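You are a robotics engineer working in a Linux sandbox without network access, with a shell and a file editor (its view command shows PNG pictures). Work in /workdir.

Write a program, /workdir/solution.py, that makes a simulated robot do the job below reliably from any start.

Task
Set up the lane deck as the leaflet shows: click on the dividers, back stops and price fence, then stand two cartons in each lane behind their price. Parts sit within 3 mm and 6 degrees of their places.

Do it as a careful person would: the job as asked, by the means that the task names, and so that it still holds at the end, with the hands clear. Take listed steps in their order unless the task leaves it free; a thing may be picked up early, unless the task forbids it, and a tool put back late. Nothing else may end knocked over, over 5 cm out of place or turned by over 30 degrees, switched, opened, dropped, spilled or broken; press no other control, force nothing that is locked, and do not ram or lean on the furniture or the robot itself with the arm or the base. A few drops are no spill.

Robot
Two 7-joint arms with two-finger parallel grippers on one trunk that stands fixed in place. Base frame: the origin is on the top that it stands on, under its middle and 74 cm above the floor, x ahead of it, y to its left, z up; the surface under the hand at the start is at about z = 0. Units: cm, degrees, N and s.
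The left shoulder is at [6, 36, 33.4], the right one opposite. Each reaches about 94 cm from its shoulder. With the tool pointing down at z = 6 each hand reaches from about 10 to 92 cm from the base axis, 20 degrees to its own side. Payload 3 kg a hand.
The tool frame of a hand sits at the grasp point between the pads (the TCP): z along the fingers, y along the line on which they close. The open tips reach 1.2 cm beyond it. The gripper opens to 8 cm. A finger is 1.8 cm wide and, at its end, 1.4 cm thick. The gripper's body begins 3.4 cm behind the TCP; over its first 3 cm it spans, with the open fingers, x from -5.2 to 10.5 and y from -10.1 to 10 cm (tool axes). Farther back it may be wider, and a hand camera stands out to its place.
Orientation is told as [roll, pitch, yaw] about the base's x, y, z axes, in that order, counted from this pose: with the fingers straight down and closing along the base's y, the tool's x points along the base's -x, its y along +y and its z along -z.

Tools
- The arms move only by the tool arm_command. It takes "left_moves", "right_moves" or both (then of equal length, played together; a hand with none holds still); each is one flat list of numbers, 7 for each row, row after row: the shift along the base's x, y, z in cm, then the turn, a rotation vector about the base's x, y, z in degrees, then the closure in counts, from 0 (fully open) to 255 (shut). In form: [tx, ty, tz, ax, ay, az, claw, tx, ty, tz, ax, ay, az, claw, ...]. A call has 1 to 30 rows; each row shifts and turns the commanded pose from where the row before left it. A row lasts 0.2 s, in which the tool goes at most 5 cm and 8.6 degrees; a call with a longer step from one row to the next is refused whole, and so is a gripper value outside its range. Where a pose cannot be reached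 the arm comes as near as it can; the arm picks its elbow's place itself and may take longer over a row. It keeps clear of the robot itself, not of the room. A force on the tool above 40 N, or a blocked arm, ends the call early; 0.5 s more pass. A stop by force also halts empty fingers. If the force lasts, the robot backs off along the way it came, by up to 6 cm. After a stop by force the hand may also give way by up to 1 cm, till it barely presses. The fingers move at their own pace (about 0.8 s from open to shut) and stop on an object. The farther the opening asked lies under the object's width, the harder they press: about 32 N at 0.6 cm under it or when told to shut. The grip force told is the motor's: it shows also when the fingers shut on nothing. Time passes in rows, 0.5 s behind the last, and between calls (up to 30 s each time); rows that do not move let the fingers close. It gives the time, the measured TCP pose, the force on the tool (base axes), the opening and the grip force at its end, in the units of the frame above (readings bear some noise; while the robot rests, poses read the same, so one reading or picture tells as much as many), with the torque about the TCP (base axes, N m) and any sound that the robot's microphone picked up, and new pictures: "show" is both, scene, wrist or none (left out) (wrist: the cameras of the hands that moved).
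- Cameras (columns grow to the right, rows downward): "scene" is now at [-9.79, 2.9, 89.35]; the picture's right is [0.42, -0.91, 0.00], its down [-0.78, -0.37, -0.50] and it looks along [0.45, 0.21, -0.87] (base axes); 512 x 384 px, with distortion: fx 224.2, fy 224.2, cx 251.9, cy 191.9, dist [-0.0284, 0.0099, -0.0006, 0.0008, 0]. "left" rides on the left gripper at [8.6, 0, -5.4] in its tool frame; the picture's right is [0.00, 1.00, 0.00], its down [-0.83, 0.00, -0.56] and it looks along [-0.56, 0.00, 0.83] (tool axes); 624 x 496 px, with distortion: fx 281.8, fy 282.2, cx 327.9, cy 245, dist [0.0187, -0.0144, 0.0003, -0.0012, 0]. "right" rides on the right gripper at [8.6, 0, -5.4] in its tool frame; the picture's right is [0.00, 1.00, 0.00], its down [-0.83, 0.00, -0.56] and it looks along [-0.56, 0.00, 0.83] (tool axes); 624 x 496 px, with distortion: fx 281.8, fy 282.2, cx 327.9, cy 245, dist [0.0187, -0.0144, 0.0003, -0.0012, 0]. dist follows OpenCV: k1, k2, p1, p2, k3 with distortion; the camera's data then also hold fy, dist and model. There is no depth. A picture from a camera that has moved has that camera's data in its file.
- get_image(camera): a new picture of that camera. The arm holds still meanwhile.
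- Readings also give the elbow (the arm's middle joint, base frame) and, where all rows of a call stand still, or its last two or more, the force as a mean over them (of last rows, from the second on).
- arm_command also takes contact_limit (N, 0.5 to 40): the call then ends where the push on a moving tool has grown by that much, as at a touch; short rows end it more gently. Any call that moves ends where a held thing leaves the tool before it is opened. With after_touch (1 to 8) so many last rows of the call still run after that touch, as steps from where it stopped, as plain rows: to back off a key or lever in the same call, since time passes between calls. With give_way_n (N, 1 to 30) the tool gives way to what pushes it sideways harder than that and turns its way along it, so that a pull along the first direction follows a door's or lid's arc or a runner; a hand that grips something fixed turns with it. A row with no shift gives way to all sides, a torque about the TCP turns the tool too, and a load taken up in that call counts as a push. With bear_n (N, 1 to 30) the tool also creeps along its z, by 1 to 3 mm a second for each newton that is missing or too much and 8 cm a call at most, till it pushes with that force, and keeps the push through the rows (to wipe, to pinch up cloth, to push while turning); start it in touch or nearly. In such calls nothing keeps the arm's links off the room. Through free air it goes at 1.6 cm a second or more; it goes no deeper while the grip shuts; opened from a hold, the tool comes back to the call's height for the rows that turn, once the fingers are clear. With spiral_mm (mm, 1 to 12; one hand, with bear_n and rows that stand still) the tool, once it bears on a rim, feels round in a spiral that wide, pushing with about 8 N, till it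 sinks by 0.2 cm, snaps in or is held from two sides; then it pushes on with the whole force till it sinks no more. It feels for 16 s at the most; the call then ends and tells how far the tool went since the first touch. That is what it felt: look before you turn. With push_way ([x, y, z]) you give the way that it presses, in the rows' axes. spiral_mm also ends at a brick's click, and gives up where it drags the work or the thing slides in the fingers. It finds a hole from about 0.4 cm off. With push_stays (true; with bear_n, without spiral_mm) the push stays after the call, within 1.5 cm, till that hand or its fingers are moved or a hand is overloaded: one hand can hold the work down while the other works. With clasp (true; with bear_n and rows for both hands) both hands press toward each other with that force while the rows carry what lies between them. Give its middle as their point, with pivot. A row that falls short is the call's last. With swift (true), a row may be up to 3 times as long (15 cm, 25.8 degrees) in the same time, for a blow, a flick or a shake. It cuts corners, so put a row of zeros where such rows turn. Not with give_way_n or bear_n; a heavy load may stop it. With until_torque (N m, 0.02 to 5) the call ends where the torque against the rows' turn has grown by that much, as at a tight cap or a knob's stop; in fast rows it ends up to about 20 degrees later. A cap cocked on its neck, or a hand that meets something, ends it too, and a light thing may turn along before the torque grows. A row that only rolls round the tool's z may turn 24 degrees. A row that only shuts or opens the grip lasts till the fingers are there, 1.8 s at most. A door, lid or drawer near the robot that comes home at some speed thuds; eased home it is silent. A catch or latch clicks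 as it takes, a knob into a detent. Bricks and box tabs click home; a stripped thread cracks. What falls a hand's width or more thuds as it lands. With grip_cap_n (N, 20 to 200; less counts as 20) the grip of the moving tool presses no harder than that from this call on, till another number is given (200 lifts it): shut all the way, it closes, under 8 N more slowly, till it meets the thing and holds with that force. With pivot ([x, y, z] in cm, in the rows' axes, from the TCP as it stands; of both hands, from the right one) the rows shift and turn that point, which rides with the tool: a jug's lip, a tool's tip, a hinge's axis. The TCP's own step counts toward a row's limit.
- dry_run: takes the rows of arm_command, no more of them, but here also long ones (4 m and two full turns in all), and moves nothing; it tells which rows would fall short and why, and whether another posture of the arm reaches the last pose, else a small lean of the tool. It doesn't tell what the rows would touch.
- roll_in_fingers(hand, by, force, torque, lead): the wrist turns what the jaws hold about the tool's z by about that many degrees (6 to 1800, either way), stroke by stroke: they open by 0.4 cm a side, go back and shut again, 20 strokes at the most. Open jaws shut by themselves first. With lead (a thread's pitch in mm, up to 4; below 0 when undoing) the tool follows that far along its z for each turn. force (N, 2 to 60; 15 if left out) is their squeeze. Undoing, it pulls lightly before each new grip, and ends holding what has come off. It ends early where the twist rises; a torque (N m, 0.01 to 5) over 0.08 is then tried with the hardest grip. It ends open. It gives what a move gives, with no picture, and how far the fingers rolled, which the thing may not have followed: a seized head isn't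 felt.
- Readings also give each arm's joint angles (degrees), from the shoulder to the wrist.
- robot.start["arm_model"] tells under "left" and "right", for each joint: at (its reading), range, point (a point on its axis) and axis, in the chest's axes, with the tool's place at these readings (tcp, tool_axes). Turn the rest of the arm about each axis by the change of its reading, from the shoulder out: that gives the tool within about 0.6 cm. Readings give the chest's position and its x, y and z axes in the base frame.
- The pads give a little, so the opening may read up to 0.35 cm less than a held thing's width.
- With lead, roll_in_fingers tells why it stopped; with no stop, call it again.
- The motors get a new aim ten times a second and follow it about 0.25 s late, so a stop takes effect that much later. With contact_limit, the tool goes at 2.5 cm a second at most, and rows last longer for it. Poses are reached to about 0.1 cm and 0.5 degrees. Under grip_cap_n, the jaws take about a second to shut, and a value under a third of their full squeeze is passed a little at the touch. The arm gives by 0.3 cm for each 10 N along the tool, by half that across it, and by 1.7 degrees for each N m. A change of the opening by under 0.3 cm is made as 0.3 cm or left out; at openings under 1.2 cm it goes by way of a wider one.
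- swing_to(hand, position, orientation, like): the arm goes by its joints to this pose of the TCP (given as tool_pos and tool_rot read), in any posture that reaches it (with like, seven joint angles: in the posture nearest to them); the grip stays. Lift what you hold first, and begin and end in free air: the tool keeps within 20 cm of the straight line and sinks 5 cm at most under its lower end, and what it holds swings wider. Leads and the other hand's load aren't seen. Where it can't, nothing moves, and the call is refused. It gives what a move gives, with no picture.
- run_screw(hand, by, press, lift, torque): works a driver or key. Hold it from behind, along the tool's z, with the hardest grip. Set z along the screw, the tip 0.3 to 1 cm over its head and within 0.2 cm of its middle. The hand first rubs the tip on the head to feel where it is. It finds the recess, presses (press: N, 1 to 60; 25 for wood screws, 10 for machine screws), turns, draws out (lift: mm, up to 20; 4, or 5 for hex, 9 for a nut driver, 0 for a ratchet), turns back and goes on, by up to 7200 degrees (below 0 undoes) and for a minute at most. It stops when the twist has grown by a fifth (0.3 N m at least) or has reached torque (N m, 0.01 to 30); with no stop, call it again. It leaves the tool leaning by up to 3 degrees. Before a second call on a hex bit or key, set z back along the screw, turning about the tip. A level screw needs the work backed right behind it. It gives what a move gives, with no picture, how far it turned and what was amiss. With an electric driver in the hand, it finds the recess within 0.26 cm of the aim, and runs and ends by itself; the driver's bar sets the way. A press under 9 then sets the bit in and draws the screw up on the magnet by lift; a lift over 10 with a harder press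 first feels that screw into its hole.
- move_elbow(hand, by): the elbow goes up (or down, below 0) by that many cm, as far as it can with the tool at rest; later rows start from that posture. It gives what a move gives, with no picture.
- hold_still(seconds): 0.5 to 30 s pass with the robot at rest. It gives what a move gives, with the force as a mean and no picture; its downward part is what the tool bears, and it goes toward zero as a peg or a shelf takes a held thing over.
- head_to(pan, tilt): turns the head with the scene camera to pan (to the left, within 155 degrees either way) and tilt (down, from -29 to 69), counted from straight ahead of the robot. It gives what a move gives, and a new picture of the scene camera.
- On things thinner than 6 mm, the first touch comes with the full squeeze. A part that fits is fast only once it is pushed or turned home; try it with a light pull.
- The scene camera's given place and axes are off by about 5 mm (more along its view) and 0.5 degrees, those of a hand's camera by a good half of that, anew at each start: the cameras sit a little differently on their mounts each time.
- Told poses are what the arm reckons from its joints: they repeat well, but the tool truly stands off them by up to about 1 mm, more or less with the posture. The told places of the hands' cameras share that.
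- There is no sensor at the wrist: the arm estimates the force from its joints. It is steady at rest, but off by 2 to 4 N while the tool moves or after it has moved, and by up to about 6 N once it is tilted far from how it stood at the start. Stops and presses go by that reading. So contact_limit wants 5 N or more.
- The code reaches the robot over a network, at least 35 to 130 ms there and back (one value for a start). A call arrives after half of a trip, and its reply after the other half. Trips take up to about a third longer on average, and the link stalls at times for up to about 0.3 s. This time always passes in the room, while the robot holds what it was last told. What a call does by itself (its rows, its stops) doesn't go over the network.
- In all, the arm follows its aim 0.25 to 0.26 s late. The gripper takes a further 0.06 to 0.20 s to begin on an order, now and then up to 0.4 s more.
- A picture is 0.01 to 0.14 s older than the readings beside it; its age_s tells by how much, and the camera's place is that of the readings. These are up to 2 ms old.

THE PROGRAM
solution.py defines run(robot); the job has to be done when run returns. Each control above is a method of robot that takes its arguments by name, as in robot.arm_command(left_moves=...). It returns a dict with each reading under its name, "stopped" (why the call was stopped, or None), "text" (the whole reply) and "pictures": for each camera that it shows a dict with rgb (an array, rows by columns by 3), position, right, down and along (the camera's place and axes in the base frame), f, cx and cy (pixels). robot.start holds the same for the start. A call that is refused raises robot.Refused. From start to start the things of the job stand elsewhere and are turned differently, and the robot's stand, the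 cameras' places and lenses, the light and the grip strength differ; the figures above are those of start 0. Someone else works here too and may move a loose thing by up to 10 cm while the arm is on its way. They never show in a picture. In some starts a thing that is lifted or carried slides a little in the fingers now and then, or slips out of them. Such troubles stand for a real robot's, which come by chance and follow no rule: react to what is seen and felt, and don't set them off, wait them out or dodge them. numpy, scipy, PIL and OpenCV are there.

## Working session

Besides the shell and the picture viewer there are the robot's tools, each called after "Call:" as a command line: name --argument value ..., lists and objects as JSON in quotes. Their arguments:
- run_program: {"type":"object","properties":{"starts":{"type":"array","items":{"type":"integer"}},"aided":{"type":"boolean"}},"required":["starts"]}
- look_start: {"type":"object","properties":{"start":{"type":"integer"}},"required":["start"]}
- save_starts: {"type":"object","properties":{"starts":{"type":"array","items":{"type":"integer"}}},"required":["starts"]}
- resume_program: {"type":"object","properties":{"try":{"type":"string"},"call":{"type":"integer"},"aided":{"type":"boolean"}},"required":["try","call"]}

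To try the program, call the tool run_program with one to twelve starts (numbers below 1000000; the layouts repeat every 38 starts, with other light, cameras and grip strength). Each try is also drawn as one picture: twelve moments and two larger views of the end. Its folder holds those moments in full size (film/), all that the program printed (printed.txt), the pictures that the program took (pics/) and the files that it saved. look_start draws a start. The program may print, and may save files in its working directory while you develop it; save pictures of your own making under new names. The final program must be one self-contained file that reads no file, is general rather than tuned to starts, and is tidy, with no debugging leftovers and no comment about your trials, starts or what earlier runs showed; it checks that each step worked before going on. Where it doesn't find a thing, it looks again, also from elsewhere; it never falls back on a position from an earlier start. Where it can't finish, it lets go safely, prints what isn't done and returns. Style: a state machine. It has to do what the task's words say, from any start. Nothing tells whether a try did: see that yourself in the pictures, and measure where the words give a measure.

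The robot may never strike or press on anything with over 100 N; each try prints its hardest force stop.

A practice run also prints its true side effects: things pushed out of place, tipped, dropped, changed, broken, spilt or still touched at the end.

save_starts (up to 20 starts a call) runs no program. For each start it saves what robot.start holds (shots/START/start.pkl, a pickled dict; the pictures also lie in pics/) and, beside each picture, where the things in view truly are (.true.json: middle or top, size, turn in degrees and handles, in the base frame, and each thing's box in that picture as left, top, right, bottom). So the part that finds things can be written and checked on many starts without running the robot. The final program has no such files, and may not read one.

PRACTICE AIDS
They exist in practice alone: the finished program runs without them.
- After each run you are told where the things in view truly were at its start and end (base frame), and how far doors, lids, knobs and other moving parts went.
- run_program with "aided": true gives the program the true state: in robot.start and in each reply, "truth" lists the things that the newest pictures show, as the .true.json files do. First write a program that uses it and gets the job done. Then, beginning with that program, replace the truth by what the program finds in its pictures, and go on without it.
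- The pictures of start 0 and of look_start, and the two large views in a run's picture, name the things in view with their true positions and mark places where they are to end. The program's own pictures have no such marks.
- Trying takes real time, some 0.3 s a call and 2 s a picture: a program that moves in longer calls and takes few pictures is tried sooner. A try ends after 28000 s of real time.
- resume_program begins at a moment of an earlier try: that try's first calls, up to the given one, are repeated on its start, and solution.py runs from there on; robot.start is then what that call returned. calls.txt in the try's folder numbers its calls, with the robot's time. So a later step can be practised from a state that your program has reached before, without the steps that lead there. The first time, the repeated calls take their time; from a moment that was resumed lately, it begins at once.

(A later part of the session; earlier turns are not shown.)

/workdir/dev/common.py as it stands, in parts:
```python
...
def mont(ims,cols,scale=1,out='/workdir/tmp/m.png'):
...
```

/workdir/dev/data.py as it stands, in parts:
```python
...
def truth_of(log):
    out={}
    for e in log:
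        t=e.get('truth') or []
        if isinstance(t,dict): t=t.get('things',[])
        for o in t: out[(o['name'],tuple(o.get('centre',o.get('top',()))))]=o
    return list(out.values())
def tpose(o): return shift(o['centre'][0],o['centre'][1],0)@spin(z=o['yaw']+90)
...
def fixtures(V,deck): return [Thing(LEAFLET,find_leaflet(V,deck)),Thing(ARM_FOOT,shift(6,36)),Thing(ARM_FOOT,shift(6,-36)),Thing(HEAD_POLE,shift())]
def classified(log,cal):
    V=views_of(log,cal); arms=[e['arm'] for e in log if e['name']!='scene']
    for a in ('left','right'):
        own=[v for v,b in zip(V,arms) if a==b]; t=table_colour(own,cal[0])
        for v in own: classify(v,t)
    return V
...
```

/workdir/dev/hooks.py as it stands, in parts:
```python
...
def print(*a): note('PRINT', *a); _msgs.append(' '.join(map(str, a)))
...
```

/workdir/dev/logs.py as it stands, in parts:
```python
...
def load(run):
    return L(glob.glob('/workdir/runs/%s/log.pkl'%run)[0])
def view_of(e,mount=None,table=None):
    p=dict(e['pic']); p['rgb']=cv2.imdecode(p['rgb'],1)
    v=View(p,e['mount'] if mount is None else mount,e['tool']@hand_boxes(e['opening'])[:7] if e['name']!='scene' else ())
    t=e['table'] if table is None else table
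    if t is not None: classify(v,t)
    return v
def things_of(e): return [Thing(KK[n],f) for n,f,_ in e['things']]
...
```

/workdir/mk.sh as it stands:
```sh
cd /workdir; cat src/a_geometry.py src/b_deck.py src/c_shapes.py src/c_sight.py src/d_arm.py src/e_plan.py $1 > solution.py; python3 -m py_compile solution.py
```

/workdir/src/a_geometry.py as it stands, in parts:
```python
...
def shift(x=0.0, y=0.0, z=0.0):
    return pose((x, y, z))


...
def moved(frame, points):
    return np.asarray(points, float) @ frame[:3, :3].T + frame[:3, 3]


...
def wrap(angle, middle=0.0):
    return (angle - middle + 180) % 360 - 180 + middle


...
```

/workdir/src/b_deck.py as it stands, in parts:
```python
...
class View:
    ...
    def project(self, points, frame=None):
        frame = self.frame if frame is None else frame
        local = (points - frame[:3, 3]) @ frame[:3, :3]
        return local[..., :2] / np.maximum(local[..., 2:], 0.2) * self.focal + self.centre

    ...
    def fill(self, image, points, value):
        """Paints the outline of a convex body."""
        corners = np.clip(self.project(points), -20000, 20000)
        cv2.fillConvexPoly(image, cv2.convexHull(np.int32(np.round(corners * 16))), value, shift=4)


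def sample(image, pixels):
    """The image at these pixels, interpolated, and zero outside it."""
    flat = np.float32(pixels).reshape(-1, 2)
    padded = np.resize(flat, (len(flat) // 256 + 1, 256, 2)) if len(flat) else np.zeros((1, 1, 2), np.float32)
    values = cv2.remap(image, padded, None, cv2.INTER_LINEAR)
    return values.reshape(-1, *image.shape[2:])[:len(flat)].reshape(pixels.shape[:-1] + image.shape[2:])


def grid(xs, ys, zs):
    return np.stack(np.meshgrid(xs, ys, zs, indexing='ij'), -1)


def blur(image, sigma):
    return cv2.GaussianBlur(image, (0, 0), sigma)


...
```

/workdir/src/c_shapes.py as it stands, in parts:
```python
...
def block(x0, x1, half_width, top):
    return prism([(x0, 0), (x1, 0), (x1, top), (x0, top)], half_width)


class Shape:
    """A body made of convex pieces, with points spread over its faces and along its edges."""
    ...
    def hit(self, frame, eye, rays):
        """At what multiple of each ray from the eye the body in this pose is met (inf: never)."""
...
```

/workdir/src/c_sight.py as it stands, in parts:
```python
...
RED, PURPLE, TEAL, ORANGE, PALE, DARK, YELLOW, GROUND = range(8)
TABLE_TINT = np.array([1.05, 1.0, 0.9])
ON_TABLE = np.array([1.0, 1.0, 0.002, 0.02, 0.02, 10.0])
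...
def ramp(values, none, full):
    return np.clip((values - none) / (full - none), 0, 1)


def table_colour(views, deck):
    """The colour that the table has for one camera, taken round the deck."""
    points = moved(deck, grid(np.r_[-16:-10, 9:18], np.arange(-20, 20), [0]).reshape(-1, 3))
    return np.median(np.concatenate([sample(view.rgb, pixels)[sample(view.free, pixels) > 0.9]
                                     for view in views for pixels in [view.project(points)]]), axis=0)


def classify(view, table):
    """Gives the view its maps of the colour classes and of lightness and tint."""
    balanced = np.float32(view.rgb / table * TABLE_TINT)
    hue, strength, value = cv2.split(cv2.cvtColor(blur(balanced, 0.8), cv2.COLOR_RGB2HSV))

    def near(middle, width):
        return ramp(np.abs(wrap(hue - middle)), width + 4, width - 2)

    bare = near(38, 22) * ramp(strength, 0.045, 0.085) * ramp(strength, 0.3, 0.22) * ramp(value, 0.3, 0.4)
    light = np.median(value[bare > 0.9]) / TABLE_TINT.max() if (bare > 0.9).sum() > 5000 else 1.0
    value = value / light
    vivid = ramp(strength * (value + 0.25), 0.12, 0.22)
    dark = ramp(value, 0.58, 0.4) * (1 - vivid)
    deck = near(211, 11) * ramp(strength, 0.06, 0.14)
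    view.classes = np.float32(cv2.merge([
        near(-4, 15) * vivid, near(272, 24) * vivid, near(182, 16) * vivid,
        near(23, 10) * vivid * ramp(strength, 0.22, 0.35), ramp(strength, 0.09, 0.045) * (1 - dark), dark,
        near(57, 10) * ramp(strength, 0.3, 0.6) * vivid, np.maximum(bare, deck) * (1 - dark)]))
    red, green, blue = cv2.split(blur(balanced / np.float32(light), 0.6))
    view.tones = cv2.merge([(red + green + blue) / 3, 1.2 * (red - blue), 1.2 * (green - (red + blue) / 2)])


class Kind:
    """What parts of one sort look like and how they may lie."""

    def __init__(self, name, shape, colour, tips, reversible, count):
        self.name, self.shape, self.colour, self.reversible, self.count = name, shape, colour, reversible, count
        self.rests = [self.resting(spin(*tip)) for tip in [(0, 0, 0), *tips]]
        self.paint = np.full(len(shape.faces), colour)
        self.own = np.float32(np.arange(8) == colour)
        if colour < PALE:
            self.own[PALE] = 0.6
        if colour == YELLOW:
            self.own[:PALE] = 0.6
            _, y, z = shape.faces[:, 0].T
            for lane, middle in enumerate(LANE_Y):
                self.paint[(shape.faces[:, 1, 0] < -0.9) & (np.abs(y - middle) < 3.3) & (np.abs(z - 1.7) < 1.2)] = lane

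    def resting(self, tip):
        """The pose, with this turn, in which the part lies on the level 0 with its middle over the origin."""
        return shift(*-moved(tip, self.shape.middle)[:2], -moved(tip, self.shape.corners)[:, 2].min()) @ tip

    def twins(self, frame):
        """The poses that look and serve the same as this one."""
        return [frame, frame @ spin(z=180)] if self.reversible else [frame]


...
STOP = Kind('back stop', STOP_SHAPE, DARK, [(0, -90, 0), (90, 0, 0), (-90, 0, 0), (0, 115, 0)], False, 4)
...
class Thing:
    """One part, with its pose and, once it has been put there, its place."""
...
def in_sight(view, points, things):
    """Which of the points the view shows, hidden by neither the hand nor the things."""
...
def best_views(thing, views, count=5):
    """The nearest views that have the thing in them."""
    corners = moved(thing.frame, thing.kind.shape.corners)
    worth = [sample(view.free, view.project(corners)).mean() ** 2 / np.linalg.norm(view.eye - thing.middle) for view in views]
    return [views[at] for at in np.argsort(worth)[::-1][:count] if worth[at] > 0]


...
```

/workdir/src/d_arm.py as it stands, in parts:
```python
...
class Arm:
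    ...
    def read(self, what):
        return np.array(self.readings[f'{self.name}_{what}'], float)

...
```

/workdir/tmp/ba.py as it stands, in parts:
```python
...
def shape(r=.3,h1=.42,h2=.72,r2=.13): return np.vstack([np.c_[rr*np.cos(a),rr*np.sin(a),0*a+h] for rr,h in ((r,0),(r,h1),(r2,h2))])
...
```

```bash
cd /workdir && cut -c1-170 runs/011_start1/notes.txt | grep -v "^left_\|^right_\|^chest\|^head" | head -100
```

```text
T [35.1  -6.45 16.  ] hover [-0.04 -0.06  0.   -0.1   0.2  -0.07]
  plain    [-0.01 -0.03  0.03 -0.1   0.1  -0.07]
  still    [-0.02 -0.02  0.02 -0.1   0.1  -0.07]
  up       [-0.01 -0.02  0.   -0.19  0.   -0.05]
  stage 2 [-0.04 -0.03  0.03 -0.1   0.1  -0.07]
  stage 1 [-0.02 -0.02 -0.04 -0.1   0.1  -0.07]
  stage 0.4 [ 0.01  0.04  0.    0.48 -0.3  -0.03]
  stage 0 [-0.02  0.02  0.1  -0.1   0.1  -0.07]
  pos   2 [-0.    0.04  0.02 -0.1   0.1  -0.07]
  pos   1 [ 0.01 -0.01  0.01 -0.1   0.2   0.03]
  pos   0.4 [-0.05 -0.06  0.   -0.1   0.1  -0.07]
  pos   0 [-0.03  0.07 -0.02 -0.1   0.2   0.03]
  elbow [-0.02  0.05  0.   -0.1   0.1  -0.07] [ 11.3  17.8  41.5 127.6   0.4  48.1  52. ] [20.2, 27.61, 61.63]
time: 35.2
left hand out of reach, approached as far as the arm can: row 1
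  after [ 0.02  0.01  0.04 -0.1   0.1   0.03] [ 11.3  17.8  41.5 127.5   0.4  48.2  52.1]
T [30.13  8.77 16.  ] hover [-0.04  0.04  0.12 -0.19  0.   -0.05]
  plain    [-0.05  0.02  0.09 -0.1  -0.    0.13]
  still    [-0.05  0.02  0.1  -0.1  -0.    0.13]
  up       [-0.1   0.04  0.11 -0.1  -0.    0.13]
  stage 2 [-0.09  0.05  0.1  -0.1  -0.    0.13]
  stage 1 [ 0.01 -0.01  0.   -0.1  -0.    0.13]
  stage 0.4 [ 0.03  0.01 -0.04 -0.1  -0.    0.13]
  stage 0 [ 0.03  0.03  0.    0.39  0.1  -0.4 ]
  pos   2 [-0.01  0.06  0.08 -0.1  -0.1   0.13]
  pos   1 [ 0.    0.04  0.06 -0.1  -0.1   0.13]
  pos   0.4 [-0.03 -0.05 -0.07 -0.1  -0.1   0.13]
  pos   0 [-0.02 -0.04  0.07 -0.19 -0.1   0.15]
  elbow [-0.03 -0.03  0.07 -0.1  -0.1   0.13] [  21.1   -8.3   24.7  154.8   20.1   45.2 -150.4] [7.41, 31.79, 65.81]
time: 55.2
left hand out of reach, approached as far as the arm can: row 1
  after [-0.04  0.06  0.06 -0.19 -0.1   0.15] [  21.1   -8.5   24.6  154.9   20.2   45.2 -150.5]
T [34.85  6.43 16.  ] hover [-0.02  0.01  0.09 -0.1  -0.    0.4 ]
  plain    [ 0.04  0.08  0.06 -0.1  -0.    0.2 ]
  still    [ 0.04  0.09  0.08 -0.1  -0.    0.2 ]
  up       [-0.02  0.1   0.09 -0.1  -0.    0.2 ]
  stage 2 [ 0.    0.08  0.09 -0.1  -0.    0.2 ]
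  stage 1 [ 0.04  0.01  0.03 -0.1   0.1  -0.33]
  stage 0.4 [-0.02  0.03 -0.03 -0.1  -0.    0.3 ]
  stage 0 [-0.01 -0.03 -0.02  0.4   0.1  -0.33]
  pos   2 [-0.02  0.05  0.11  0.1   0.1   0.07]
  pos   1 [ 0.03  0.05 -0.05  0.1   0.1   0.07]
  pos   0.4 [ 0.02 -0.04  0.03  0.1   0.1   0.07]
  pos   0 [ 0.   -0.04  0.05  0.1   0.1   0.07]
  elbow [ 0.01 -0.03  0.06  0.1   0.    0.1 ] [ 15.4  -6.8  32.7 157.8  40.1  21.3 -78.4] [7.9, 30.92, 65.61]
  after [-0.02  0.06  0.05  0.1   0.1   0.07] [ 15.4  -6.9  32.6 157.9  40.3  21.4 -78.6]
T [37.48  8.84 16.  ] hover [ 0.04  0.07  0.15 -0.29  0.2   0.22]
  plain    [-0.    0.09  0.13 -0.19  0.2   0.05]
  still    [-0.01  0.07  0.13 -0.19  0.2   0.05]
  up       [ 0.01  0.1   0.16 -0.29  0.1  -0.08]
  stage 2 [ 0.05  0.07  0.13 -0.19  0.2   0.05]
  stage 1 [-0.03  0.03 -0.01  0.39 -0.2   0.  ]
  stage 0.4 [-0.07 -0.08  0.01 -0.19  0.1  -0.05]
  stage 0 [ 0.09  0.05  0.02 -0.19  0.   -0.05]
  pos   2 [ 0.02  0.03  0.12 -0.1   0.   -0.03]
  pos   1 [-0.    0.05  0.   -0.1   0.   -0.03]
  pos   0.4 [ 0.04 -0.03  0.03 -0.1  -0.    0.07]
  pos   0 [-0.08 -0.01 -0.04 -0.19  0.   -0.05]
  elbow [-0.06  0.05 -0.02 -0.1  -0.    0.07] [ -7.7  -9.4  51.1 160.3 -11.4  15.   54.5] [6.81, 29.6, 65.4]
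  after [-0.01  0.04  0.12 -0.1   0.   -0.13] [ -7.2  -9.6  50.6 160.2 -10.6  15.2  53.7]
T [ 36.86 -13.06  16.  ] hover [ 0.06  0.01  0.21  0.26 -0.   -0.15]
  plain    [ 0.12  0.02  0.21  0.26 -0.   -0.05]
  still    [ 0.14  0.05  0.23  0.26 -0.    0.05]
  up       [ 0.12  0.07  0.24  0.26 -0.    0.05]
  stage 2 [ 0.1   0.07  0.26  0.26 -0.    0.05]
  stage 1 [-0.    0.    0.   -0.26 -0.1  -0.05]
  stage 0.4 [-0.01 -0.02 -0.05 -0.26 -0.1  -0.05]
  stage 0 [ 0.06 -0.04  0.05  0.26 -0.   -0.05]
  pos   2 [ 0.12  0.09  0.24  0.26 -0.    0.05]
  pos   1 [ 0.02 -0.03  0.02  0.26 -0.   -0.05]
  pos   0.4 [ 0.04 -0.05 -0.04  0.26 -0.   -0.05]
  pos   0 [-0.07  0.06  0.    0.26 -0.   -0.05]
  elbow [-0.08  0.04  0.04  0.26 -0.   -0.05] [ 34.8  19.1  27.3 125.6 -63.   39.2 -69. ] [18.02, 23.01, 60.9]
  after [ 0.14  0.08  0.25  0.26 -0.    0.05] [ 34.6  19.   27.4 125.5 -62.7  39.2 -69.5]
T [31.41 10.17 16.  ] hover [ 0.11  0.02  0.19 -0.1  -0.1  -0.1 ]
  plain    [ 0.14 -0.03  0.21 -0.1  -0.1  -0.1 ]
  still    [ 0.14 -0.03  0.22 -0.1  -0.1  -0.2 ]
  up       [ 0.07 -0.01  0.22 -0.1  -0.1  -0.2 ]
  stage 2 [ 0.14  0.    0.22 -0.1  -0.1  -0.2 ]
  stage 1 [ 0.03  0.05 -0.02 -0.1  -0.1  -0.2 ]
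  stage 0.4 [ 0.04 -0.04  0.04 -0.1  -0.1   0.4 ]
  stage 0 [-0.11 -0.03  0.01  0.3   0.5  -0.1 ]
  pos   2 [ 0.15  0.    0.23  0.    0.   -0.1 ]
  pos   1 [ 0.05  0.   -0.05  0.    0.   -0.1 ]
  pos   0.4 [-0.03 -0.03  0.   -0.1   0.   -0.1 ]
  pos   0 [-0.03  0.09  0.04  0.    0.   -0.1 ]
  elbow [-0.03  0.06  0.05 -0.1   0.   -0.1 ] [ 25.3 -13.4  22.4 162.8  10.2  30.  -51.9] [4.72, 33.1, 65.89]
  after [ 0.2   0.    0.27 -0.1   0.   -0.1 ] [ 25.1 -13.5  22.2 162.4  10.1  30.4 -52. ]
T [32.4  -2.16 16.  ] hover [ 0.13  0.02  0.15  0.1  -0.1   0.17]
  plain    [ 0.16  0.    0.22  0.   -0.1   0.  ]
  still    [ 0.17  0.    0.23  0.   -0.1   0.  ]
  up       [ 0.15  0.03  0.2   0.   -0.2   0.  ]
  stage 2 [ 0.17  0.    0.17  0.   -0.1   0.  ]
  stage 1 [ 0.05  0.01  0.04  0.   -0.1   0.  ]
  stage 0.4 [-0.06 -0.01  0.04  0.   -0.1   0.  ]
  stage 0 [ 0.02  0.01 -0.   -0.1   0.4   0.03]
  pos   2 [ 0.11 -0.04  0.22  0.   -0.1   0.  ]
  pos   1 [ 0.07 -0.01 -0.06  0.   -0.2   0.  ]
  pos   0.4 [-0.    0.    0.02  0.   -0.1   0.  ]
  pos   0 [-0.04  0.01  0.01  0.   -0.1   0.  ]
```

```bash
cd /workdir && cat > tmp/a2.py <<'EOF'
from dev.data import *
def mask_of(v,t,others):
    m=np.zeros(v.size[::-1],np.float32)
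    for p in t.kind.shape.pieces: v.fill(m,moved(t.frame,p),1)
    m=cv2.erode(m,np.ones((7,7)))*v.free
    yx=np.argwhere(m>0)[::3]; 
    if not len(yx): return yx
    rays=v.rays(yx[:,::-1].astype(float)); d=t.kind.shape.hit(t.frame,v.eye,rays); ok=np.isfinite(d)
    for o in others:
        if o is not t: ok&=o.kind.shape.hit(o.frame,v.eye,rays)>d
    return yx[ok]
DK=Kind('deck',Shape(block(-9.3,7.4,17.8,1.4)),GROUND,[],False,1)
TB=Kind('table',Shape(block(-20,18,46,0.01)),GROUND,[],False,1)
S={}
for f in sorted(glob.glob('runs/009_start*/log.pkl')):
    log,deck,cal=L(f); T=[Thing(KN[o['name']],tpose(o)) for o in truth_of(log) if o['name'] in SH and o['tilt']==0]; V=classified(log,cal)
    F=fixtures(V,cal[0]); arms=[e['arm'] for e in log if e['name']!='scene']
    D=[Thing(DK,cal[0]),Thing(TB,cal[0])]
    for a in ('left','right'):
        own=[v for v,b in zip(V,arms) if a==b]; tc=table_colour(own,cal[0]); P={}
        for v in own:
            im=blur(v.rgb,0.8); px={}
            for t in T+D:
                yx=mask_of(v,t,T+F+D)
                if len(yx): px.setdefault(t.kind.name,[]).append(im[yx[:,0],yx[:,1]])
            if 'table' not in px: continue
            light=np.median(np.concatenate(px['table'])/tc)
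            for k,p in px.items(): P.setdefault(k,[]).append(np.concatenate(p)/tc/light)
        S[f[14:-8],a]=(tc,{k:np.concatenate(p) for k,p in P.items()})
pickle.dump(S,open('tmp/colours.pkl','wb'))
EOF
python3 -m tmp.a2; cat > tmp/a3.py <<'EOF'
import pickle,numpy as np,cv2
np.set_printoptions(suppress=True,linewidth=220,precision=2)
S=pickle.load(open('tmp/colours.pkl','rb'))
def f(p):
    l=np.log(p+0.04); return np.c_[l[:,2]-l[:,0],l[:,1]-(l[:,0]+l[:,2])/2,np.log(p.mean(1)+.04)]
for k,(tc,P) in S.items():
    print(k,tc,*[(n[:5],np.percentile(f(P[n])[:,0],[3,20,50,80,97])) for n in ('table','divider','deck') if n in P])
cols={'table':(150,150,90),'divider':(255,255,255),'deck':(60,90,255),'back stop':(0,160,0),'price fence':(255,255,0),'rose soap carton':(255,0,0),'air freshener carton':(200,0,255),'flush block carton':(0,220,220),'moth ball carton':(255,140,0)}
ims=[]
for ax,(x0,x1,y0,y1) in (((0,1),(-3,3,-1.5,1.5)),((0,2),(-.6,1.4,-2.6,1))):
    im=np.zeros((600,900,3))
    for n,c in cols.items():
        if ax==(0,2) and 'carton' in n and 'air' not in n: continue
        q=f(np.concatenate([P[n] for _,P in S.values() if n in P]))
        h=np.histogram2d(q[:,ax[1]],q[:,ax[0]],(200,300),((y0,y1),(x0,x1)))[0]; h=np.clip(np.log1p(h/len(q)*2e4)/3,0,1)
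        im=np.maximum(im,cv2.resize(h,(900,600),interpolation=0)[::-1,:,None]*c)
    for x in np.arange(-3,3,.5 if ax==(0,1) else .2): cv2.putText(im,'|%.1f'%x,(int((x-x0)/(x1-x0)*900),595),0,.4,(255,255,255))
    for y in np.arange(-3,3,.5): cv2.putText(im,'_%.1f'%y,(0,int(600-(y-y0)/(y1-y0)*600)),0,.4,(255,255,255))
    ims.append(im)
cv2.imwrite('tmp/m.png',np.hstack(ims)[:,:,::-1])
EOF
python3 -m tmp.a3
```

```text
('0', 'left') [154.68 154.25 135.54] ('table', array([-0.  ,  0.03,  0.04,  0.06,  0.14])) ('divid', array([0.15, 0.17, 0.18, 0.2 , 0.22])) ('deck', array([0.21, 0.35, 0.45, 0.52, 0.64]))
('0', 'right') [140.89 138.07 117.45] ('table', array([-0.02,  0.03,  0.05,  0.06,  0.11])) ('divid', array([0.16, 0.17, 0.19, 0.21, 0.22])) ('deck', array([0.21, 0.34, 0.46, 0.54, 0.64]))
('14', 'left') [171.61 173.3  158.32] ('table', array([-0.29, -0.  ,  0.01,  0.03,  0.09])) ('divid', array([0.11, 0.13, 0.15, 0.17, 0.2 ])) ('deck', array([0.1 , 0.32, 0.45, 0.55, 0.64]))
('14', 'right') [137.75 141.99 131.99] ('table', array([-0.25, -0.01,  0.01,  0.02,  0.09])) ('divid', array([0.12, 0.13, 0.15, 0.17, 0.18])) ('deck', array([0.18, 0.34, 0.47, 0.57, 0.67]))
('18', 'left') [148.94 151.52 141.08] ('table', array([-0.51,  0.01,  0.02,  0.03,  0.1 ])) ('divid', array([0.14, 0.15, 0.16, 0.18, 0.2 ])) ('deck', array([0.18, 0.35, 0.44, 0.5 , 0.6 ]))
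('18', 'right') [144.27 143.78 137.09] ('table', array([-0.62, -0.  ,  0.01,  0.02,  0.09])) ('divid', array([0.13, 0.14, 0.15, 0.17, 0.19])) ('deck', array([0.17, 0.34, 0.44, 0.49, 0.58]))
('19', 'left') [110.63 115.04  98.92] ('table', array([-0.26, -0.01,  0.01,  0.04,  0.09])) ('divid', array([0.13, 0.17, 0.19, 0.21, 0.22])) ('deck', array([0.24, 0.4 , 0.56, 0.64, 0.71]))
('19', 'right') [113.55 118.1  102.31] ('table', array([-0.35, -0.01,  0.01,  0.03,  0.07])) ('divid', array([0.13, 0.17, 0.19, 0.2 , 0.21])) ('deck', array([0.26, 0.46, 0.58, 0.65, 0.71]))
('24', 'left') [140.   145.47 128.08] ('table', array([-0.54, -0.  ,  0.02,  0.05,  0.1 ])) ('divid', array([0.12, 0.15, 0.17, 0.19, 0.21])) ('deck', array([0.22, 0.39, 0.49, 0.6 , 0.68]))
('24', 'right') [121.69 122.18 103.46] ('table', array([-0.78,  0.01,  0.04,  0.06,  0.1 ])) ('divid', array([0.15, 0.17, 0.18, 0.2 , 0.22])) ('deck', array([0.27, 0.45, 0.56, 0.64, 0.69]))
('25', 'left') [140.39 143.64 127.93] ('table', array([-0.47,  0.  ,  0.02,  0.04,  0.15])) ('divid', array([0.14, 0.16, 0.18, 0.19, 0.2 ])) ('deck', array([0.19, 0.34, 0.43, 0.52, 0.64]))
('25', 'right') [123.49 124.82 109.32] ('table', array([-0.48,  0.  ,  0.03,  0.04,  0.12])) ('divid', array([0.15, 0.17, 0.19, 0.2 , 0.2 ])) ('deck', array([0.22, 0.36, 0.46, 0.55, 0.65]))
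('8', 'left') [139.25 143.82 124.73] ('table', array([-0.02,  0.01,  0.03,  0.04,  0.07])) ('divid', array([0.14, 0.16, 0.17, 0.19, 0.21])) ('deck', array([0.23, 0.37, 0.51, 0.59, 0.68]))
('8', 'right') [145.32 152.76 133.15] ('table', array([-0.07,  0.  ,  0.03,  0.05,  0.07])) ('divid', array([0.13, 0.16, 0.17, 0.19, 0.21])) ('deck', array([0.2 , 0.34, 0.46, 0.56, 0.66]))
('9', 'left') [128.86 129.22 109.32] ('table', array([-0.05,  0.01,  0.04,  0.06,  0.09])) ('divid', array([0.16, 0.18, 0.2 , 0.21, 0.23])) ('deck', array([0.26, 0.4 , 0.51, 0.59, 0.68]))
('9', 'right') [136.8  136.28 115.75] ('table', array([-0.06,  0.01,  0.03,  0.05,  0.08])) ('divid', array([0.16, 0.18, 0.19, 0.21, 0.22])) ('deck', array([0.26, 0.4 , 0.51, 0.58, 0.67]))[ WARN:0@1.291] global loadsave.cpp:1063 imwrite_ Unsupported depth image for selected encoder is fallbacked to CV_8U.
```

View /workdir/tmp/m.png

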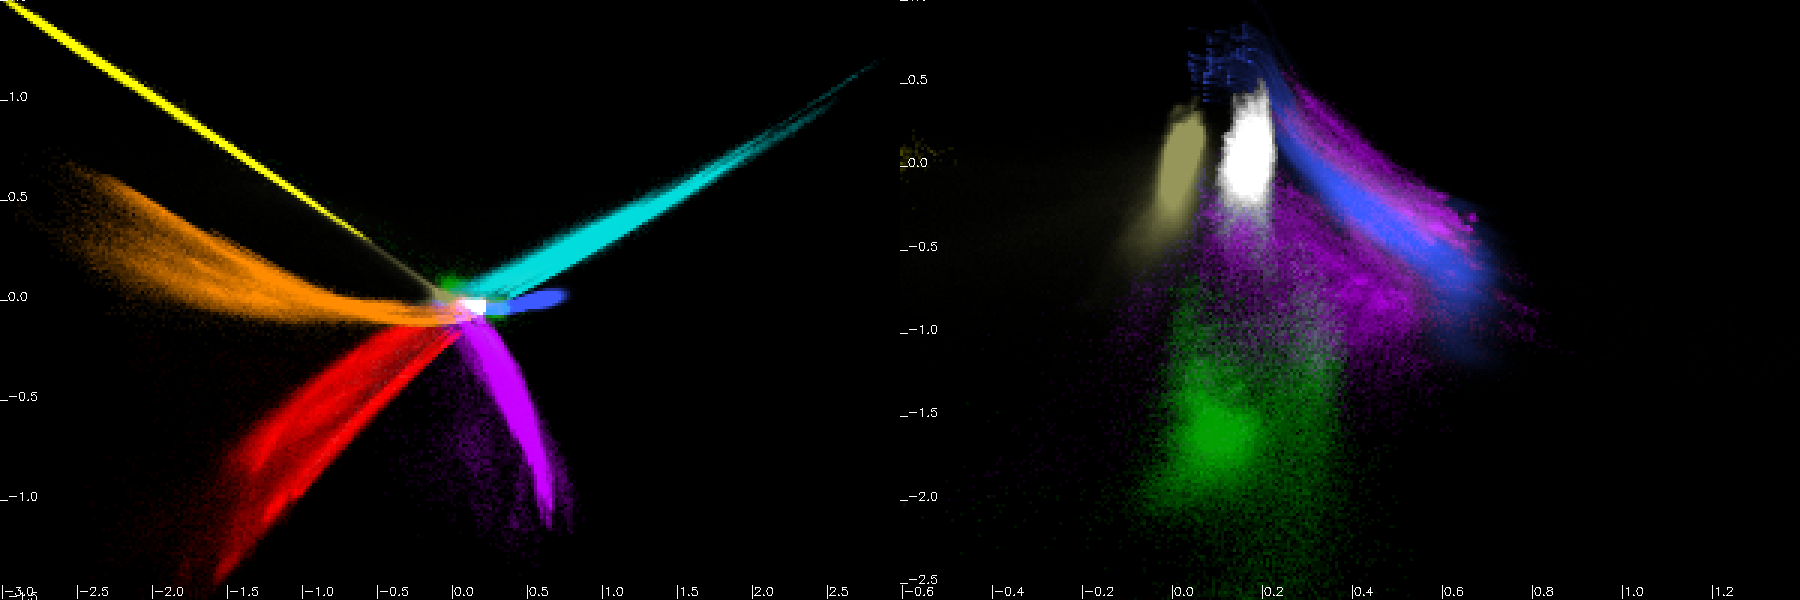

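```bash
cd /workdir && cat > tmp/a3.py <<'EOF'
from dev.logs import *
for run in ('010_start1','010_start14'):
    log=load(run); out=[]
    for i,e in enumerate(log):
        if e['table'] is None or (i>64): continue
        v=view_of(e); T=things_of(e); deck=e['deck']
        pts=grid(np.arange(-22,19,.5),np.arange(-44,44,.5),[0]).reshape(-1,3); pts=pts[(np.abs(pts[:,0]+1)>11)|(np.abs(pts[:,1])>20.5)]
        pts=moved(deck,pts); pts=pts[in_sight(v,pts,T)]
        dp=moved(deck,grid(np.arange(-9,7,.5),np.arange(-17,17,.5),[1.4]).reshape(-1,3)); dp=dp[in_sight(v,dp,T)]
        def f(p):
            l=np.log(sample(blur(v.rgb,1),v.project(p))/e['table']+.02); return np.c_[l[:,2]-l[:,0],l[:,1]-(l[:,0]+l[:,2])/2,l.mean(1)]
        q=f(pts); d=f(dp)
        out.append('%d%s%s n%d u%.2f v%.2f l%.2f..%.2f d%.2f'%(i,e['arm'][0],e['name'][0],len(pts),*np.median(q,0)[:2],*np.percentile(q[:,2],[20,80]),np.median(d[:,0]) if len(d) else 0))
    print(run); print(' | '.join(out))
EOF
python3 -m tmp.a3
```

```text
010_start1
21lt n1612 u0.01 v-0.00 l-0.33..0.11 d0.41 | 22la n725 u-0.00 v-0.01 l-0.16..0.05 d0.45 | 23lt n1927 u0.02 v-0.01 l-0.27..0.20 d0.42 | 24la n748 u0.02 v-0.01 l0.03..0.16 d0.43 | 25lt n1996 u0.02 v-0.01 l-0.26..0.17 d0.42 | 26la n444 u0.02 v-0.01 l0.05..0.08 d0.43 | 27lt n1867 u0.02 v-0.01 l-0.02..0.13 d0.00 | 28la n705 u0.03 v-0.01 l-0.04..0.18 d0.43 | 29lt n1843 u0.02 v-0.01 l0.10..0.19 d0.00 | 30la n1342 u0.02 v-0.01 l-0.08..0.18 d0.43 | 31li n5688 u0.02 v-0.01 l-0.05..0.14 d0.39 | 32li n4503 u0.01 v-0.01 l-0.02..0.13 d0.41 | 33li n4460 u0.02 v-0.01 l-0.07..0.11 d0.39 | 34lt n1817 u0.02 v-0.01 l-0.12..0.15 d0.43 | 35la n1786 u0.01 v-0.01 l-0.05..0.04 d0.46 | 36lt n3097 u0.02 v-0.01 l-0.10..0.09 d0.41 | 37la n1970 u0.02 v-0.01 l0.10..0.18 d0.46 | 38lt n2158 u0.02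 v-0.01 l0.04..0.14 d0.00 | 39la n1360 u0.01 v-0.01 l-0.08..0.09 d0.42 | 40lt n1502 u0.01 v-0.01 l-0.15..0.05 d0.27 | 41la n1568 u0.01 v-0.01 l0.00..0.17 d0.39 | 42li n5751 u0.02 v-0.01 l-0.01..0.15 d0.39 | 43li n4807 u0.01 v-0.01 l-0.01..0.11 d0.42 | 44li n4578 u0.02 v-0.01 l-0.06..0.10 d0.40 | 45lt n2085 u0.00 v-0.01 l-0.16..0.06 d0.38 | 46lt n922 u-0.01 v-0.00 l-0.32..0.03 d0.52 | 47la n1598 u0.02 v-0.01 l-0.03..0.10 d0.31 | 48li n6086 u0.02 v-0.01 l-0.01..0.14 d0.36 | 49li n5131 u0.02 v-0.01 l0.10..0.18 d0.41 | 50li n4859 u0.02 v-0.01 l0.04..0.19 d0.36 | 51lt n2061 u0.02 v-0.01 l-0.02..0.16 d0.00 | 52la n1745 u0.02 v0.01 l-1.19..-0.05 d0.40 | 53lt n1736 u0.00 v-0.01 l-0.17..0.10 d0.42 | 54la n1825 u0.02 v-0.01 l-0.77..0.13 d0.42 | 55lt n1722 u0.01 v-0.01 l-0.09..0.18 d0.45 | 56la n2319 u0.01 v-0.01 l-0.84..0.09 d0.32 | 57lt n1859 u-0.00 v-0.01 l-0.35..0.04 d0.00 | 58la n3457 u0.02 v-0.01 l0.11..0.17 d0.43 | 59lt n1892 u0.01 v-0.01 l-0.20..0.11 d0.00 | 60la n3180 u0.00 v-0.01 l-0.31..0.14 d0.37 | 61li n6052 u0.02 v-0.01 l0.00..0.14 d0.34 | 62li n5956 u0.01 v-0.01 l0.05..0.10 d0.36 | 63li n5483 u0.01 v-0.01 l-0.07..0.09 d0.36 | 64rt n301 u0.00 v-0.00 l-0.34..-0.02 d0.00
010_start14
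21lt n1297 u-0.00 v0.00 l-0.55..-0.00 d0.48 | 22la n670 u-0.00 v-0.01 l-0.38..-0.12 d0.50 | 23lt n1230 u0.01 v-0.00 l-0.24..0.04 d0.00 | 24la n482 u-0.01 v-0.00 l-0.21..-0.04 d0.54 | 25lt n1557 u0.02 v-0.01 l-0.36..0.07 d0.49 | 26la n1234 u0.01 v-0.01 l-0.17..-0.04 d0.00 | 27rt n2173 u0.02 v0.00 l-0.38..-0.08 d0.66 | 28ra n1180 u0.02 v-0.01 l-0.17..0.18 d0.55 | 29rt n2109 u0.01 v-0.00 l-0.37..0.00 d0.48 | 30ra n1510 u0.02 v-0.01 l0.01..0.13 d0.56 | 31ra n1448 u0.02 v-0.01 l0.04..0.15 d0.56 | 32rt n867 u0.01 v0.00 l-0.39..0.09 d0.00 | 33ls n3574 u0.02 v-0.01 l-0.02..0.12 d0.56 | 34ls n3109 u0.02 v-0.01 l-0.07..0.02 d0.51 | 35ls n3832 u0.02 v-0.01 l-0.14..0.04 d0.50 | 36lt n1674 u0.01 v-0.01 l-0.22..0.06 d0.55 | 37la n1447 u0.01 v-0.00 l-0.24..0.03 d0.56 | 38lt n2487 u0.01 v-0.01 l-0.05..0.07 d0.40 | 39la n2106 u0.01 v-0.00 l-0.35..-0.05 d0.47 | 40li n4991 u0.01 v-0.01 l-0.21..0.10 d0.46 | 41li n4213 u0.01 v-0.01 l-0.10..0.10 d0.49 | 42li n4441 u0.01 v-0.01 l-0.08..0.09 d0.52 | 43lt n1657 u0.01 v-0.01 l-0.20..0.07 d0.50 | 44la n1148 u0.01 v-0.01 l-0.25..0.09 d0.51 | 45li n5049 u0.01 v-0.01 l-0.30..0.01 d0.47 | 46li n4236 u0.01 v-0.01 l-0.13..0.07 d0.49 | 47li n4441 u0.01 v-0.01 l-0.05..0.13 d0.51 | 48lt n1661 u0.01 v-0.01 l-0.18..0.07 d0.49 | 49la n1149 u0.01 v-0.01 l-0.25..0.09 d0.51 | 50li n5003 u0.01 v-0.01 l-0.27..0.04 d0.46 | 51li n4212 u0.01 v-0.01 l-0.05..0.14 d0.49 | 52li n4551 u0.01 v-0.01 l-0.03..0.13 d0.51 | 53lt n1632 u0.01 v-0.01 l-0.18..0.04 d0.47 | 54la n1126 u0.01 v-0.01 l-0.26..0.08 d0.50 | 55li n5037 u0.01 v-0.01 l-0.14..0.17 d0.46 | 56li n4248 u0.01 v-0.01 l-0.06..0.12 d0.49 | 57li n4468 u0.01 v-0.01 l-0.04..0.13 d0.50 | 58lt n1617 u0.01 v-0.01 l-0.17..0.06 d0.48 | 59la n1143 u0.01 v-0.01 l-0.15..0.15 d0.49 | 60li n5003 u0.01 v-0.01 l-0.25..0.05 d0.47 |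 61li n4254 u0.01 v-0.01 l-0.16..0.02 d0.49 | 62li n4482 u0.01 v-0.01 l-0.11..0.06 d0.50 | 63lt n1657 u0.01 v-0.01 l-0.06..0.15 d0.49 | 64la n1154 u0.01 v-0.01 l-0.17..0.13 d0.49
```

```bash
cd /workdir && git init -q 2>/dev/null; printf 'runs\nshots\npics\ntmp/*.png\ntmp/*.pkl\n__pycache__\nstart0\n' > .gitignore; git add -A >/dev/null 2>&1; git -c user.name=a -c user.email=a@b commit -qm first; python3 - <<'EOF'
import re
p='src/c_sight.py'; s=open(p).read()
a=s.index('def classify'); b=s.index('class Kind')
s=s[:a]+'''def classify(view, table):
    """Gives the view its maps of the colour classes and of lightness and tint, all relative to the table."""
    def tones(image):
        red, green, blue = cv2.split(np.log(image))
        return np.log(image.mean(-1)), blue - red, green - (red + blue) / 2

    relative = np.float32(view.rgb / table)
    hue = cv2.cvtColor(blur(relative, 0.8) * TABLE_TINT, cv2.COLOR_RGB2HSV)[..., 0]
    light, blue, green = tones(blur(relative, 0.8) + 0.04)

    def near(middle, width):
        return ramp(np.abs(wrap(hue - middle)), width + 4, width - 2)

    tinted = np.maximum(ramp(np.abs(green + 0.02), 0.08, 0.16), ramp(blue, -0.2, -0.35))
    dark = ramp(light, -0.85, -1.15) * ramp(blue, 0.52, 0.4) * (1 - tinted)
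    plain = (1 - tinted - dark) * ramp(view.rgb.max(-1), 254, 248)
    pale = ramp(blue, 0.06, 0.11) * ramp(blue + 0.15 * np.maximum(light, -0.8), 0.29, 0.24)
    view.classes = np.float32(cv2.merge([
        near(-4, 15) * tinted, near(272, 26) * tinted, near(182, 16) * tinted, near(23, 11) * tinted,
        plain * pale, dark, near(57, 10) * ramp(blue, -0.4, -0.9), plain * (1 - pale)]))
    view.tones = cv2.merge(tones(blur(relative, 0.6) + 0.15))


'''+s[b:]
s=s.replace("TABLE_TINT = np.array([1.05, 1.0, 0.9])","TABLE_TINT = np.float32([1.05, 1.0, 0.9])")
open(p,'w').write(s)
EOF
cat > tmp/a1.py <<'EOF'
from dev.logs import *
log=load('010_start14')
ims=[]
for i in (21,22,28,29,110,42):
    v=view_of(log[i]); ims+=[v.rgb,cls(v)]
mont(ims,4,0.7)
EOF
python3 -m tmp.a1; python3 -m tmp.t1 009 > tmp/t1.out; cat tmp/t1.out; python3 -m tmp.a1
```

```text
runs/009_start0/log.pkl 16 t 1.9 4.9 0.8 0.73 0.66 0.92 0.83 0.88 0.83 0.80 0.71 0.75 0.78 0.93 0.98 0.97 0.95 0.95 0.90
   BAD back stop [37.3, 57.6, 2.8] -73.0 0 (array([59.17, 56.7 ,  2.8 ]), array([21.87, -0.9 , -0.  ,  0.  , -0.  , -0.57]))
   BAD back stop [43.5, 48.4, 1.3] 141.0 90 (array([58.79, 47.07,  2.8 ]), array([ 15.29,  -1.33,  -0.  ,  -0.  ,  -0.  , 157.03]))
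runs/009_start14/log.pkl 18 t 1.9 4.5 0.9 0.85 0.80 0.93 0.61 0.81 0.75 0.77 0.75 0.72 0.72 0.70 0.56 0.74 0.93 0.96 0.93 0.91 0.88
runs/009_start18/log.pkl 18 t 1.8 4.7 0.9 0.90 0.78 0.94 0.94 0.92 0.87 0.77 0.58 0.72 0.65 0.59 0.56 0.78 0.99 0.99 0.93 0.92 0.98
runs/009_start19/log.pkl 18 t 1.6 4.6 1.0 0.88 0.75 0.88 0.54 0.90 0.78 0.80 0.66 0.88 0.84 0.69 0.71 0.78 0.95 0.91 0.90 0.84 0.85
runs/009_start24/log.pkl 18 t 1.8 4.3 1.0 0.85 0.81 0.85 0.68 0.91 0.81 0.79 0.62 0.88 0.73 0.72 0.50 0.74 0.98 0.94 0.96 0.92 0.90
runs/009_start25/log.pkl 17 t 1.7 5.1 0.8 0.82 0.65 0.96 0.94 0.79 0.76 0.83 0.84 0.71 0.70 0.60 0.70 0.98 0.96 0.97 0.95 0.94
   BAD back stop [43.9, 35.8, 1.3] 20.0 90 (array([44.53, 28.25,  2.8 ]), array([   0.63,   -7.55,    0.  ,    0.  ,    0.  , -102.72]))
runs/009_start8/log.pkl 18 t 1.7 5.8 0.9 0.72 0.67 0.91 0.88 0.89 0.74 0.77 0.73 0.70 0.63 0.60 0.51 0.90 0.97 0.98 0.96 0.96 0.97
   BAD back stop [53.3, 70.5, 2.8] -91.0 0 (array([53.33, 70.33,  2.8 ]), array([ 0.03, -0.17,  0.  ,  0.  , -0.  , -3.32]))
runs/009_start9/log.pkl 18 t 1.8 5.0 0.9 0.92 0.89 0.95 0.89 0.73 0.69 0.88 0.72 0.77 0.78 0.58 0.60 0.96 0.91 0.85 0.76 0.91 0.82
rose soap carton 16 [-0.03 -0.01  0.18] [0.08 0.09 0.74] [0.17 0.17 1.69]
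air freshener carton 16 [-0.03 -0.03 -0.49] [0.09 0.12 0.55] [0.17 0.21 1.41]
flush block carton 16 [-0.06  0.    0.35] [0.1  0.07 0.75] [0.21 0.11 2.  ]
moth ball carton 16 [-0.01 -0.01  0.19] [0.09 0.11 0.48] [0.17 0.19 1.38]
lane divider 40 [-0.01 -0.01 -0.07] [0.06 0.11 0.34] [0.15 0.19 0.63]
back stop 25 [ 0.02 -0.02 -0.56] [0.08 0.08 1.41] [0.17 0.17 2.66]
price fence 3 [-0.06 -0.07 -0.11] [0.06 0.03 0.44] [0.15 0.1  0.51]bash: git: command not found
```

View /workdir/tmp/m.png

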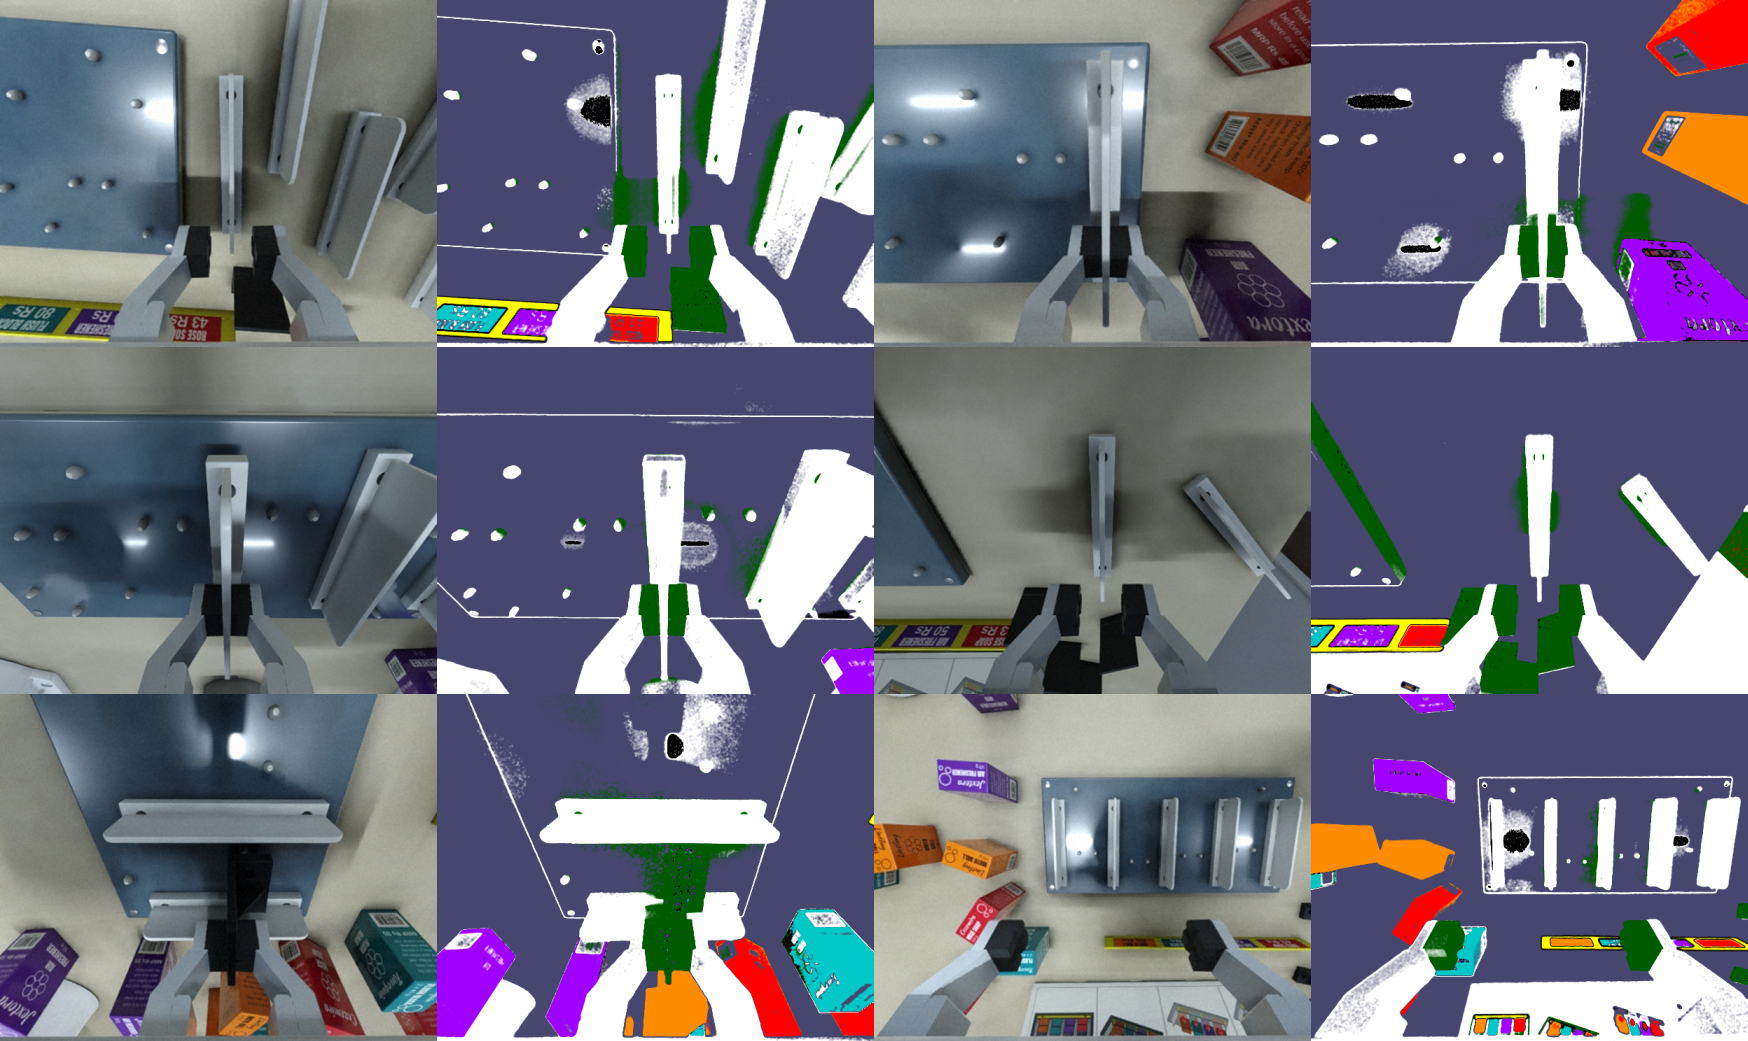

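```bash
cd /workdir && cat > tmp/a1.py <<'EOF'
from dev.data import *
ims=[]
for st in (0,8,24):
    log,deck,cal=L('runs/009_start%d/log.pkl'%st); V=classified(log,cal)
    S=[o for o in truth_of(log) if o['name']=='back stop']; c=np.mean([o['centre'] for o in S],0)
    t=Thing(STOP,shift(*c))
    for v in best_views(t,V,2):
        u=np.int32(v.project(c)); x0=np.clip(u[0]-110,0,624-220); y0=np.clip(u[1]-110,0,496-220)
        ims+=[v.rgb[y0:y0+220,x0:x0+220]*1.3,(v.classes@PAL)[y0:y0+220,x0:x0+220]]
mont(ims,4,1.8)
EOF
python3 -m tmp.a1; cat > tmp/a3.py <<'EOF'
import pickle,numpy as np,cv2
np.set_printoptions(suppress=True,linewidth=220,precision=2)
S=pickle.load(open('tmp/colours.pkl','rb'))
def f(p):
    l=np.log(p+0.04); return np.c_[l[:,2]-l[:,0],l[:,1]-(l[:,0]+l[:,2])/2,np.log(p.mean(1)+.04)]
for n in ('back stop','table','divider','deck'):
    q=f(np.concatenate([P[n] for _,P in S.values() if n in P])); q=q[abs(q[:,1])<.12]
    h=np.histogram2d(q[:,2],q[:,0],(np.r_[-3,-1.5,-1.3,-1.1,-.9,-.7,-.5,-.3,0,1],np.r_[-.3,-.1,0,.05,.1,.15,.2,.25,.3,.35,.4,.5,.8]))[0]/len(q)*1000
    print(n); print(h.round().astype(int))
EOF
python3 -m tmp.a3
```

```text
back stop
[[  1  23  61 146 159  93  42  35  28  10   2   0]
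 [  0   3  23  55  40  23  14  15  15   4   0   0]
 [  0   2  13  24  16  10   9  12  19   7   0   0]
 [  0   1   9   9   5   5   6   8  11   5   0   0]
 [  0   0   5   4   2   1   2   5   7   1   0   0]
 [  0   0   0   1   0   0   1   2   2   0   0   0]
 [  0   0   0   0   0   0   0   1   0   0   0   0]
 [  0   0   0   0   0   0   0   0   0   0   0   0]
 [  0   0   0   0   0   0   0   0   0   0   0   0]]
table
[[  0   0   0   1   0   0   0   0   0   0   0   0]
 [  0   0   0   0   0   0   0   0   0   0   0   0]
 [  0   0   0   0   0   0   0   0   0   0   0   0]
 [  0   1   0   0   0   0   0   0   0   0   0   0]
 [  1   2   1   0   0   0   0   0   1   0   0   0]
 [  3   8   2   1   0   0   0   0   0   0   0   0]
 [  3  26  14   3   1   1   1   1   1   0   0   0]
 [  4  84 191  19   5   3   2   1   0   0   0   0]
 [  1  30 463 113   2   1   0   0   0   0   0   0]]
divider
[[  0   0   0   0   0   0   0   0   0   0   0   0]
 [  0   0   0   0   0   0   0   0   0   0   0   0]
 [  0   0   0   0   0   0   0   0   0   0   0   0]
 [  0   0   0   0   0   0   0   0   0   0   0   0]
 [  0   0   0   0   0   0   1   0   0   0   0   0]
 [  0   0   0   0   0   2   2   0   0   0   0   0]
 [  0   0   0   0   5   5   4   0   0   0   0   0]
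 [  0   0   0   1  68 224  44   0   0   0   0   0]
 [  0   0   0   0  70 465 108   0   0   0   0   0]]
deck
[[  0   0   0   0   0   0   0   0   0   0   0   0]
 [  0   0   0   0   0   0   0   0   0   0   0   0]
 [  0   0   0   0   0   0   0   0   0   0   0   4]
 [  0   0   0   0   0   0   0   0   0   0   0  16]
 [  0   0   0   0   0   0   0   0   0   0   1  53]
 [  0   0   0   0   0   0   0   0   0   1   9 140]
 [  0   0   0   0   0   0   0   1   2   8 126 178]
 [  0   0   0   0   0   0   2   5  29  79 160  38]
 [  0   0   1   6   6  12  27  47  32  11   2   0]]
```

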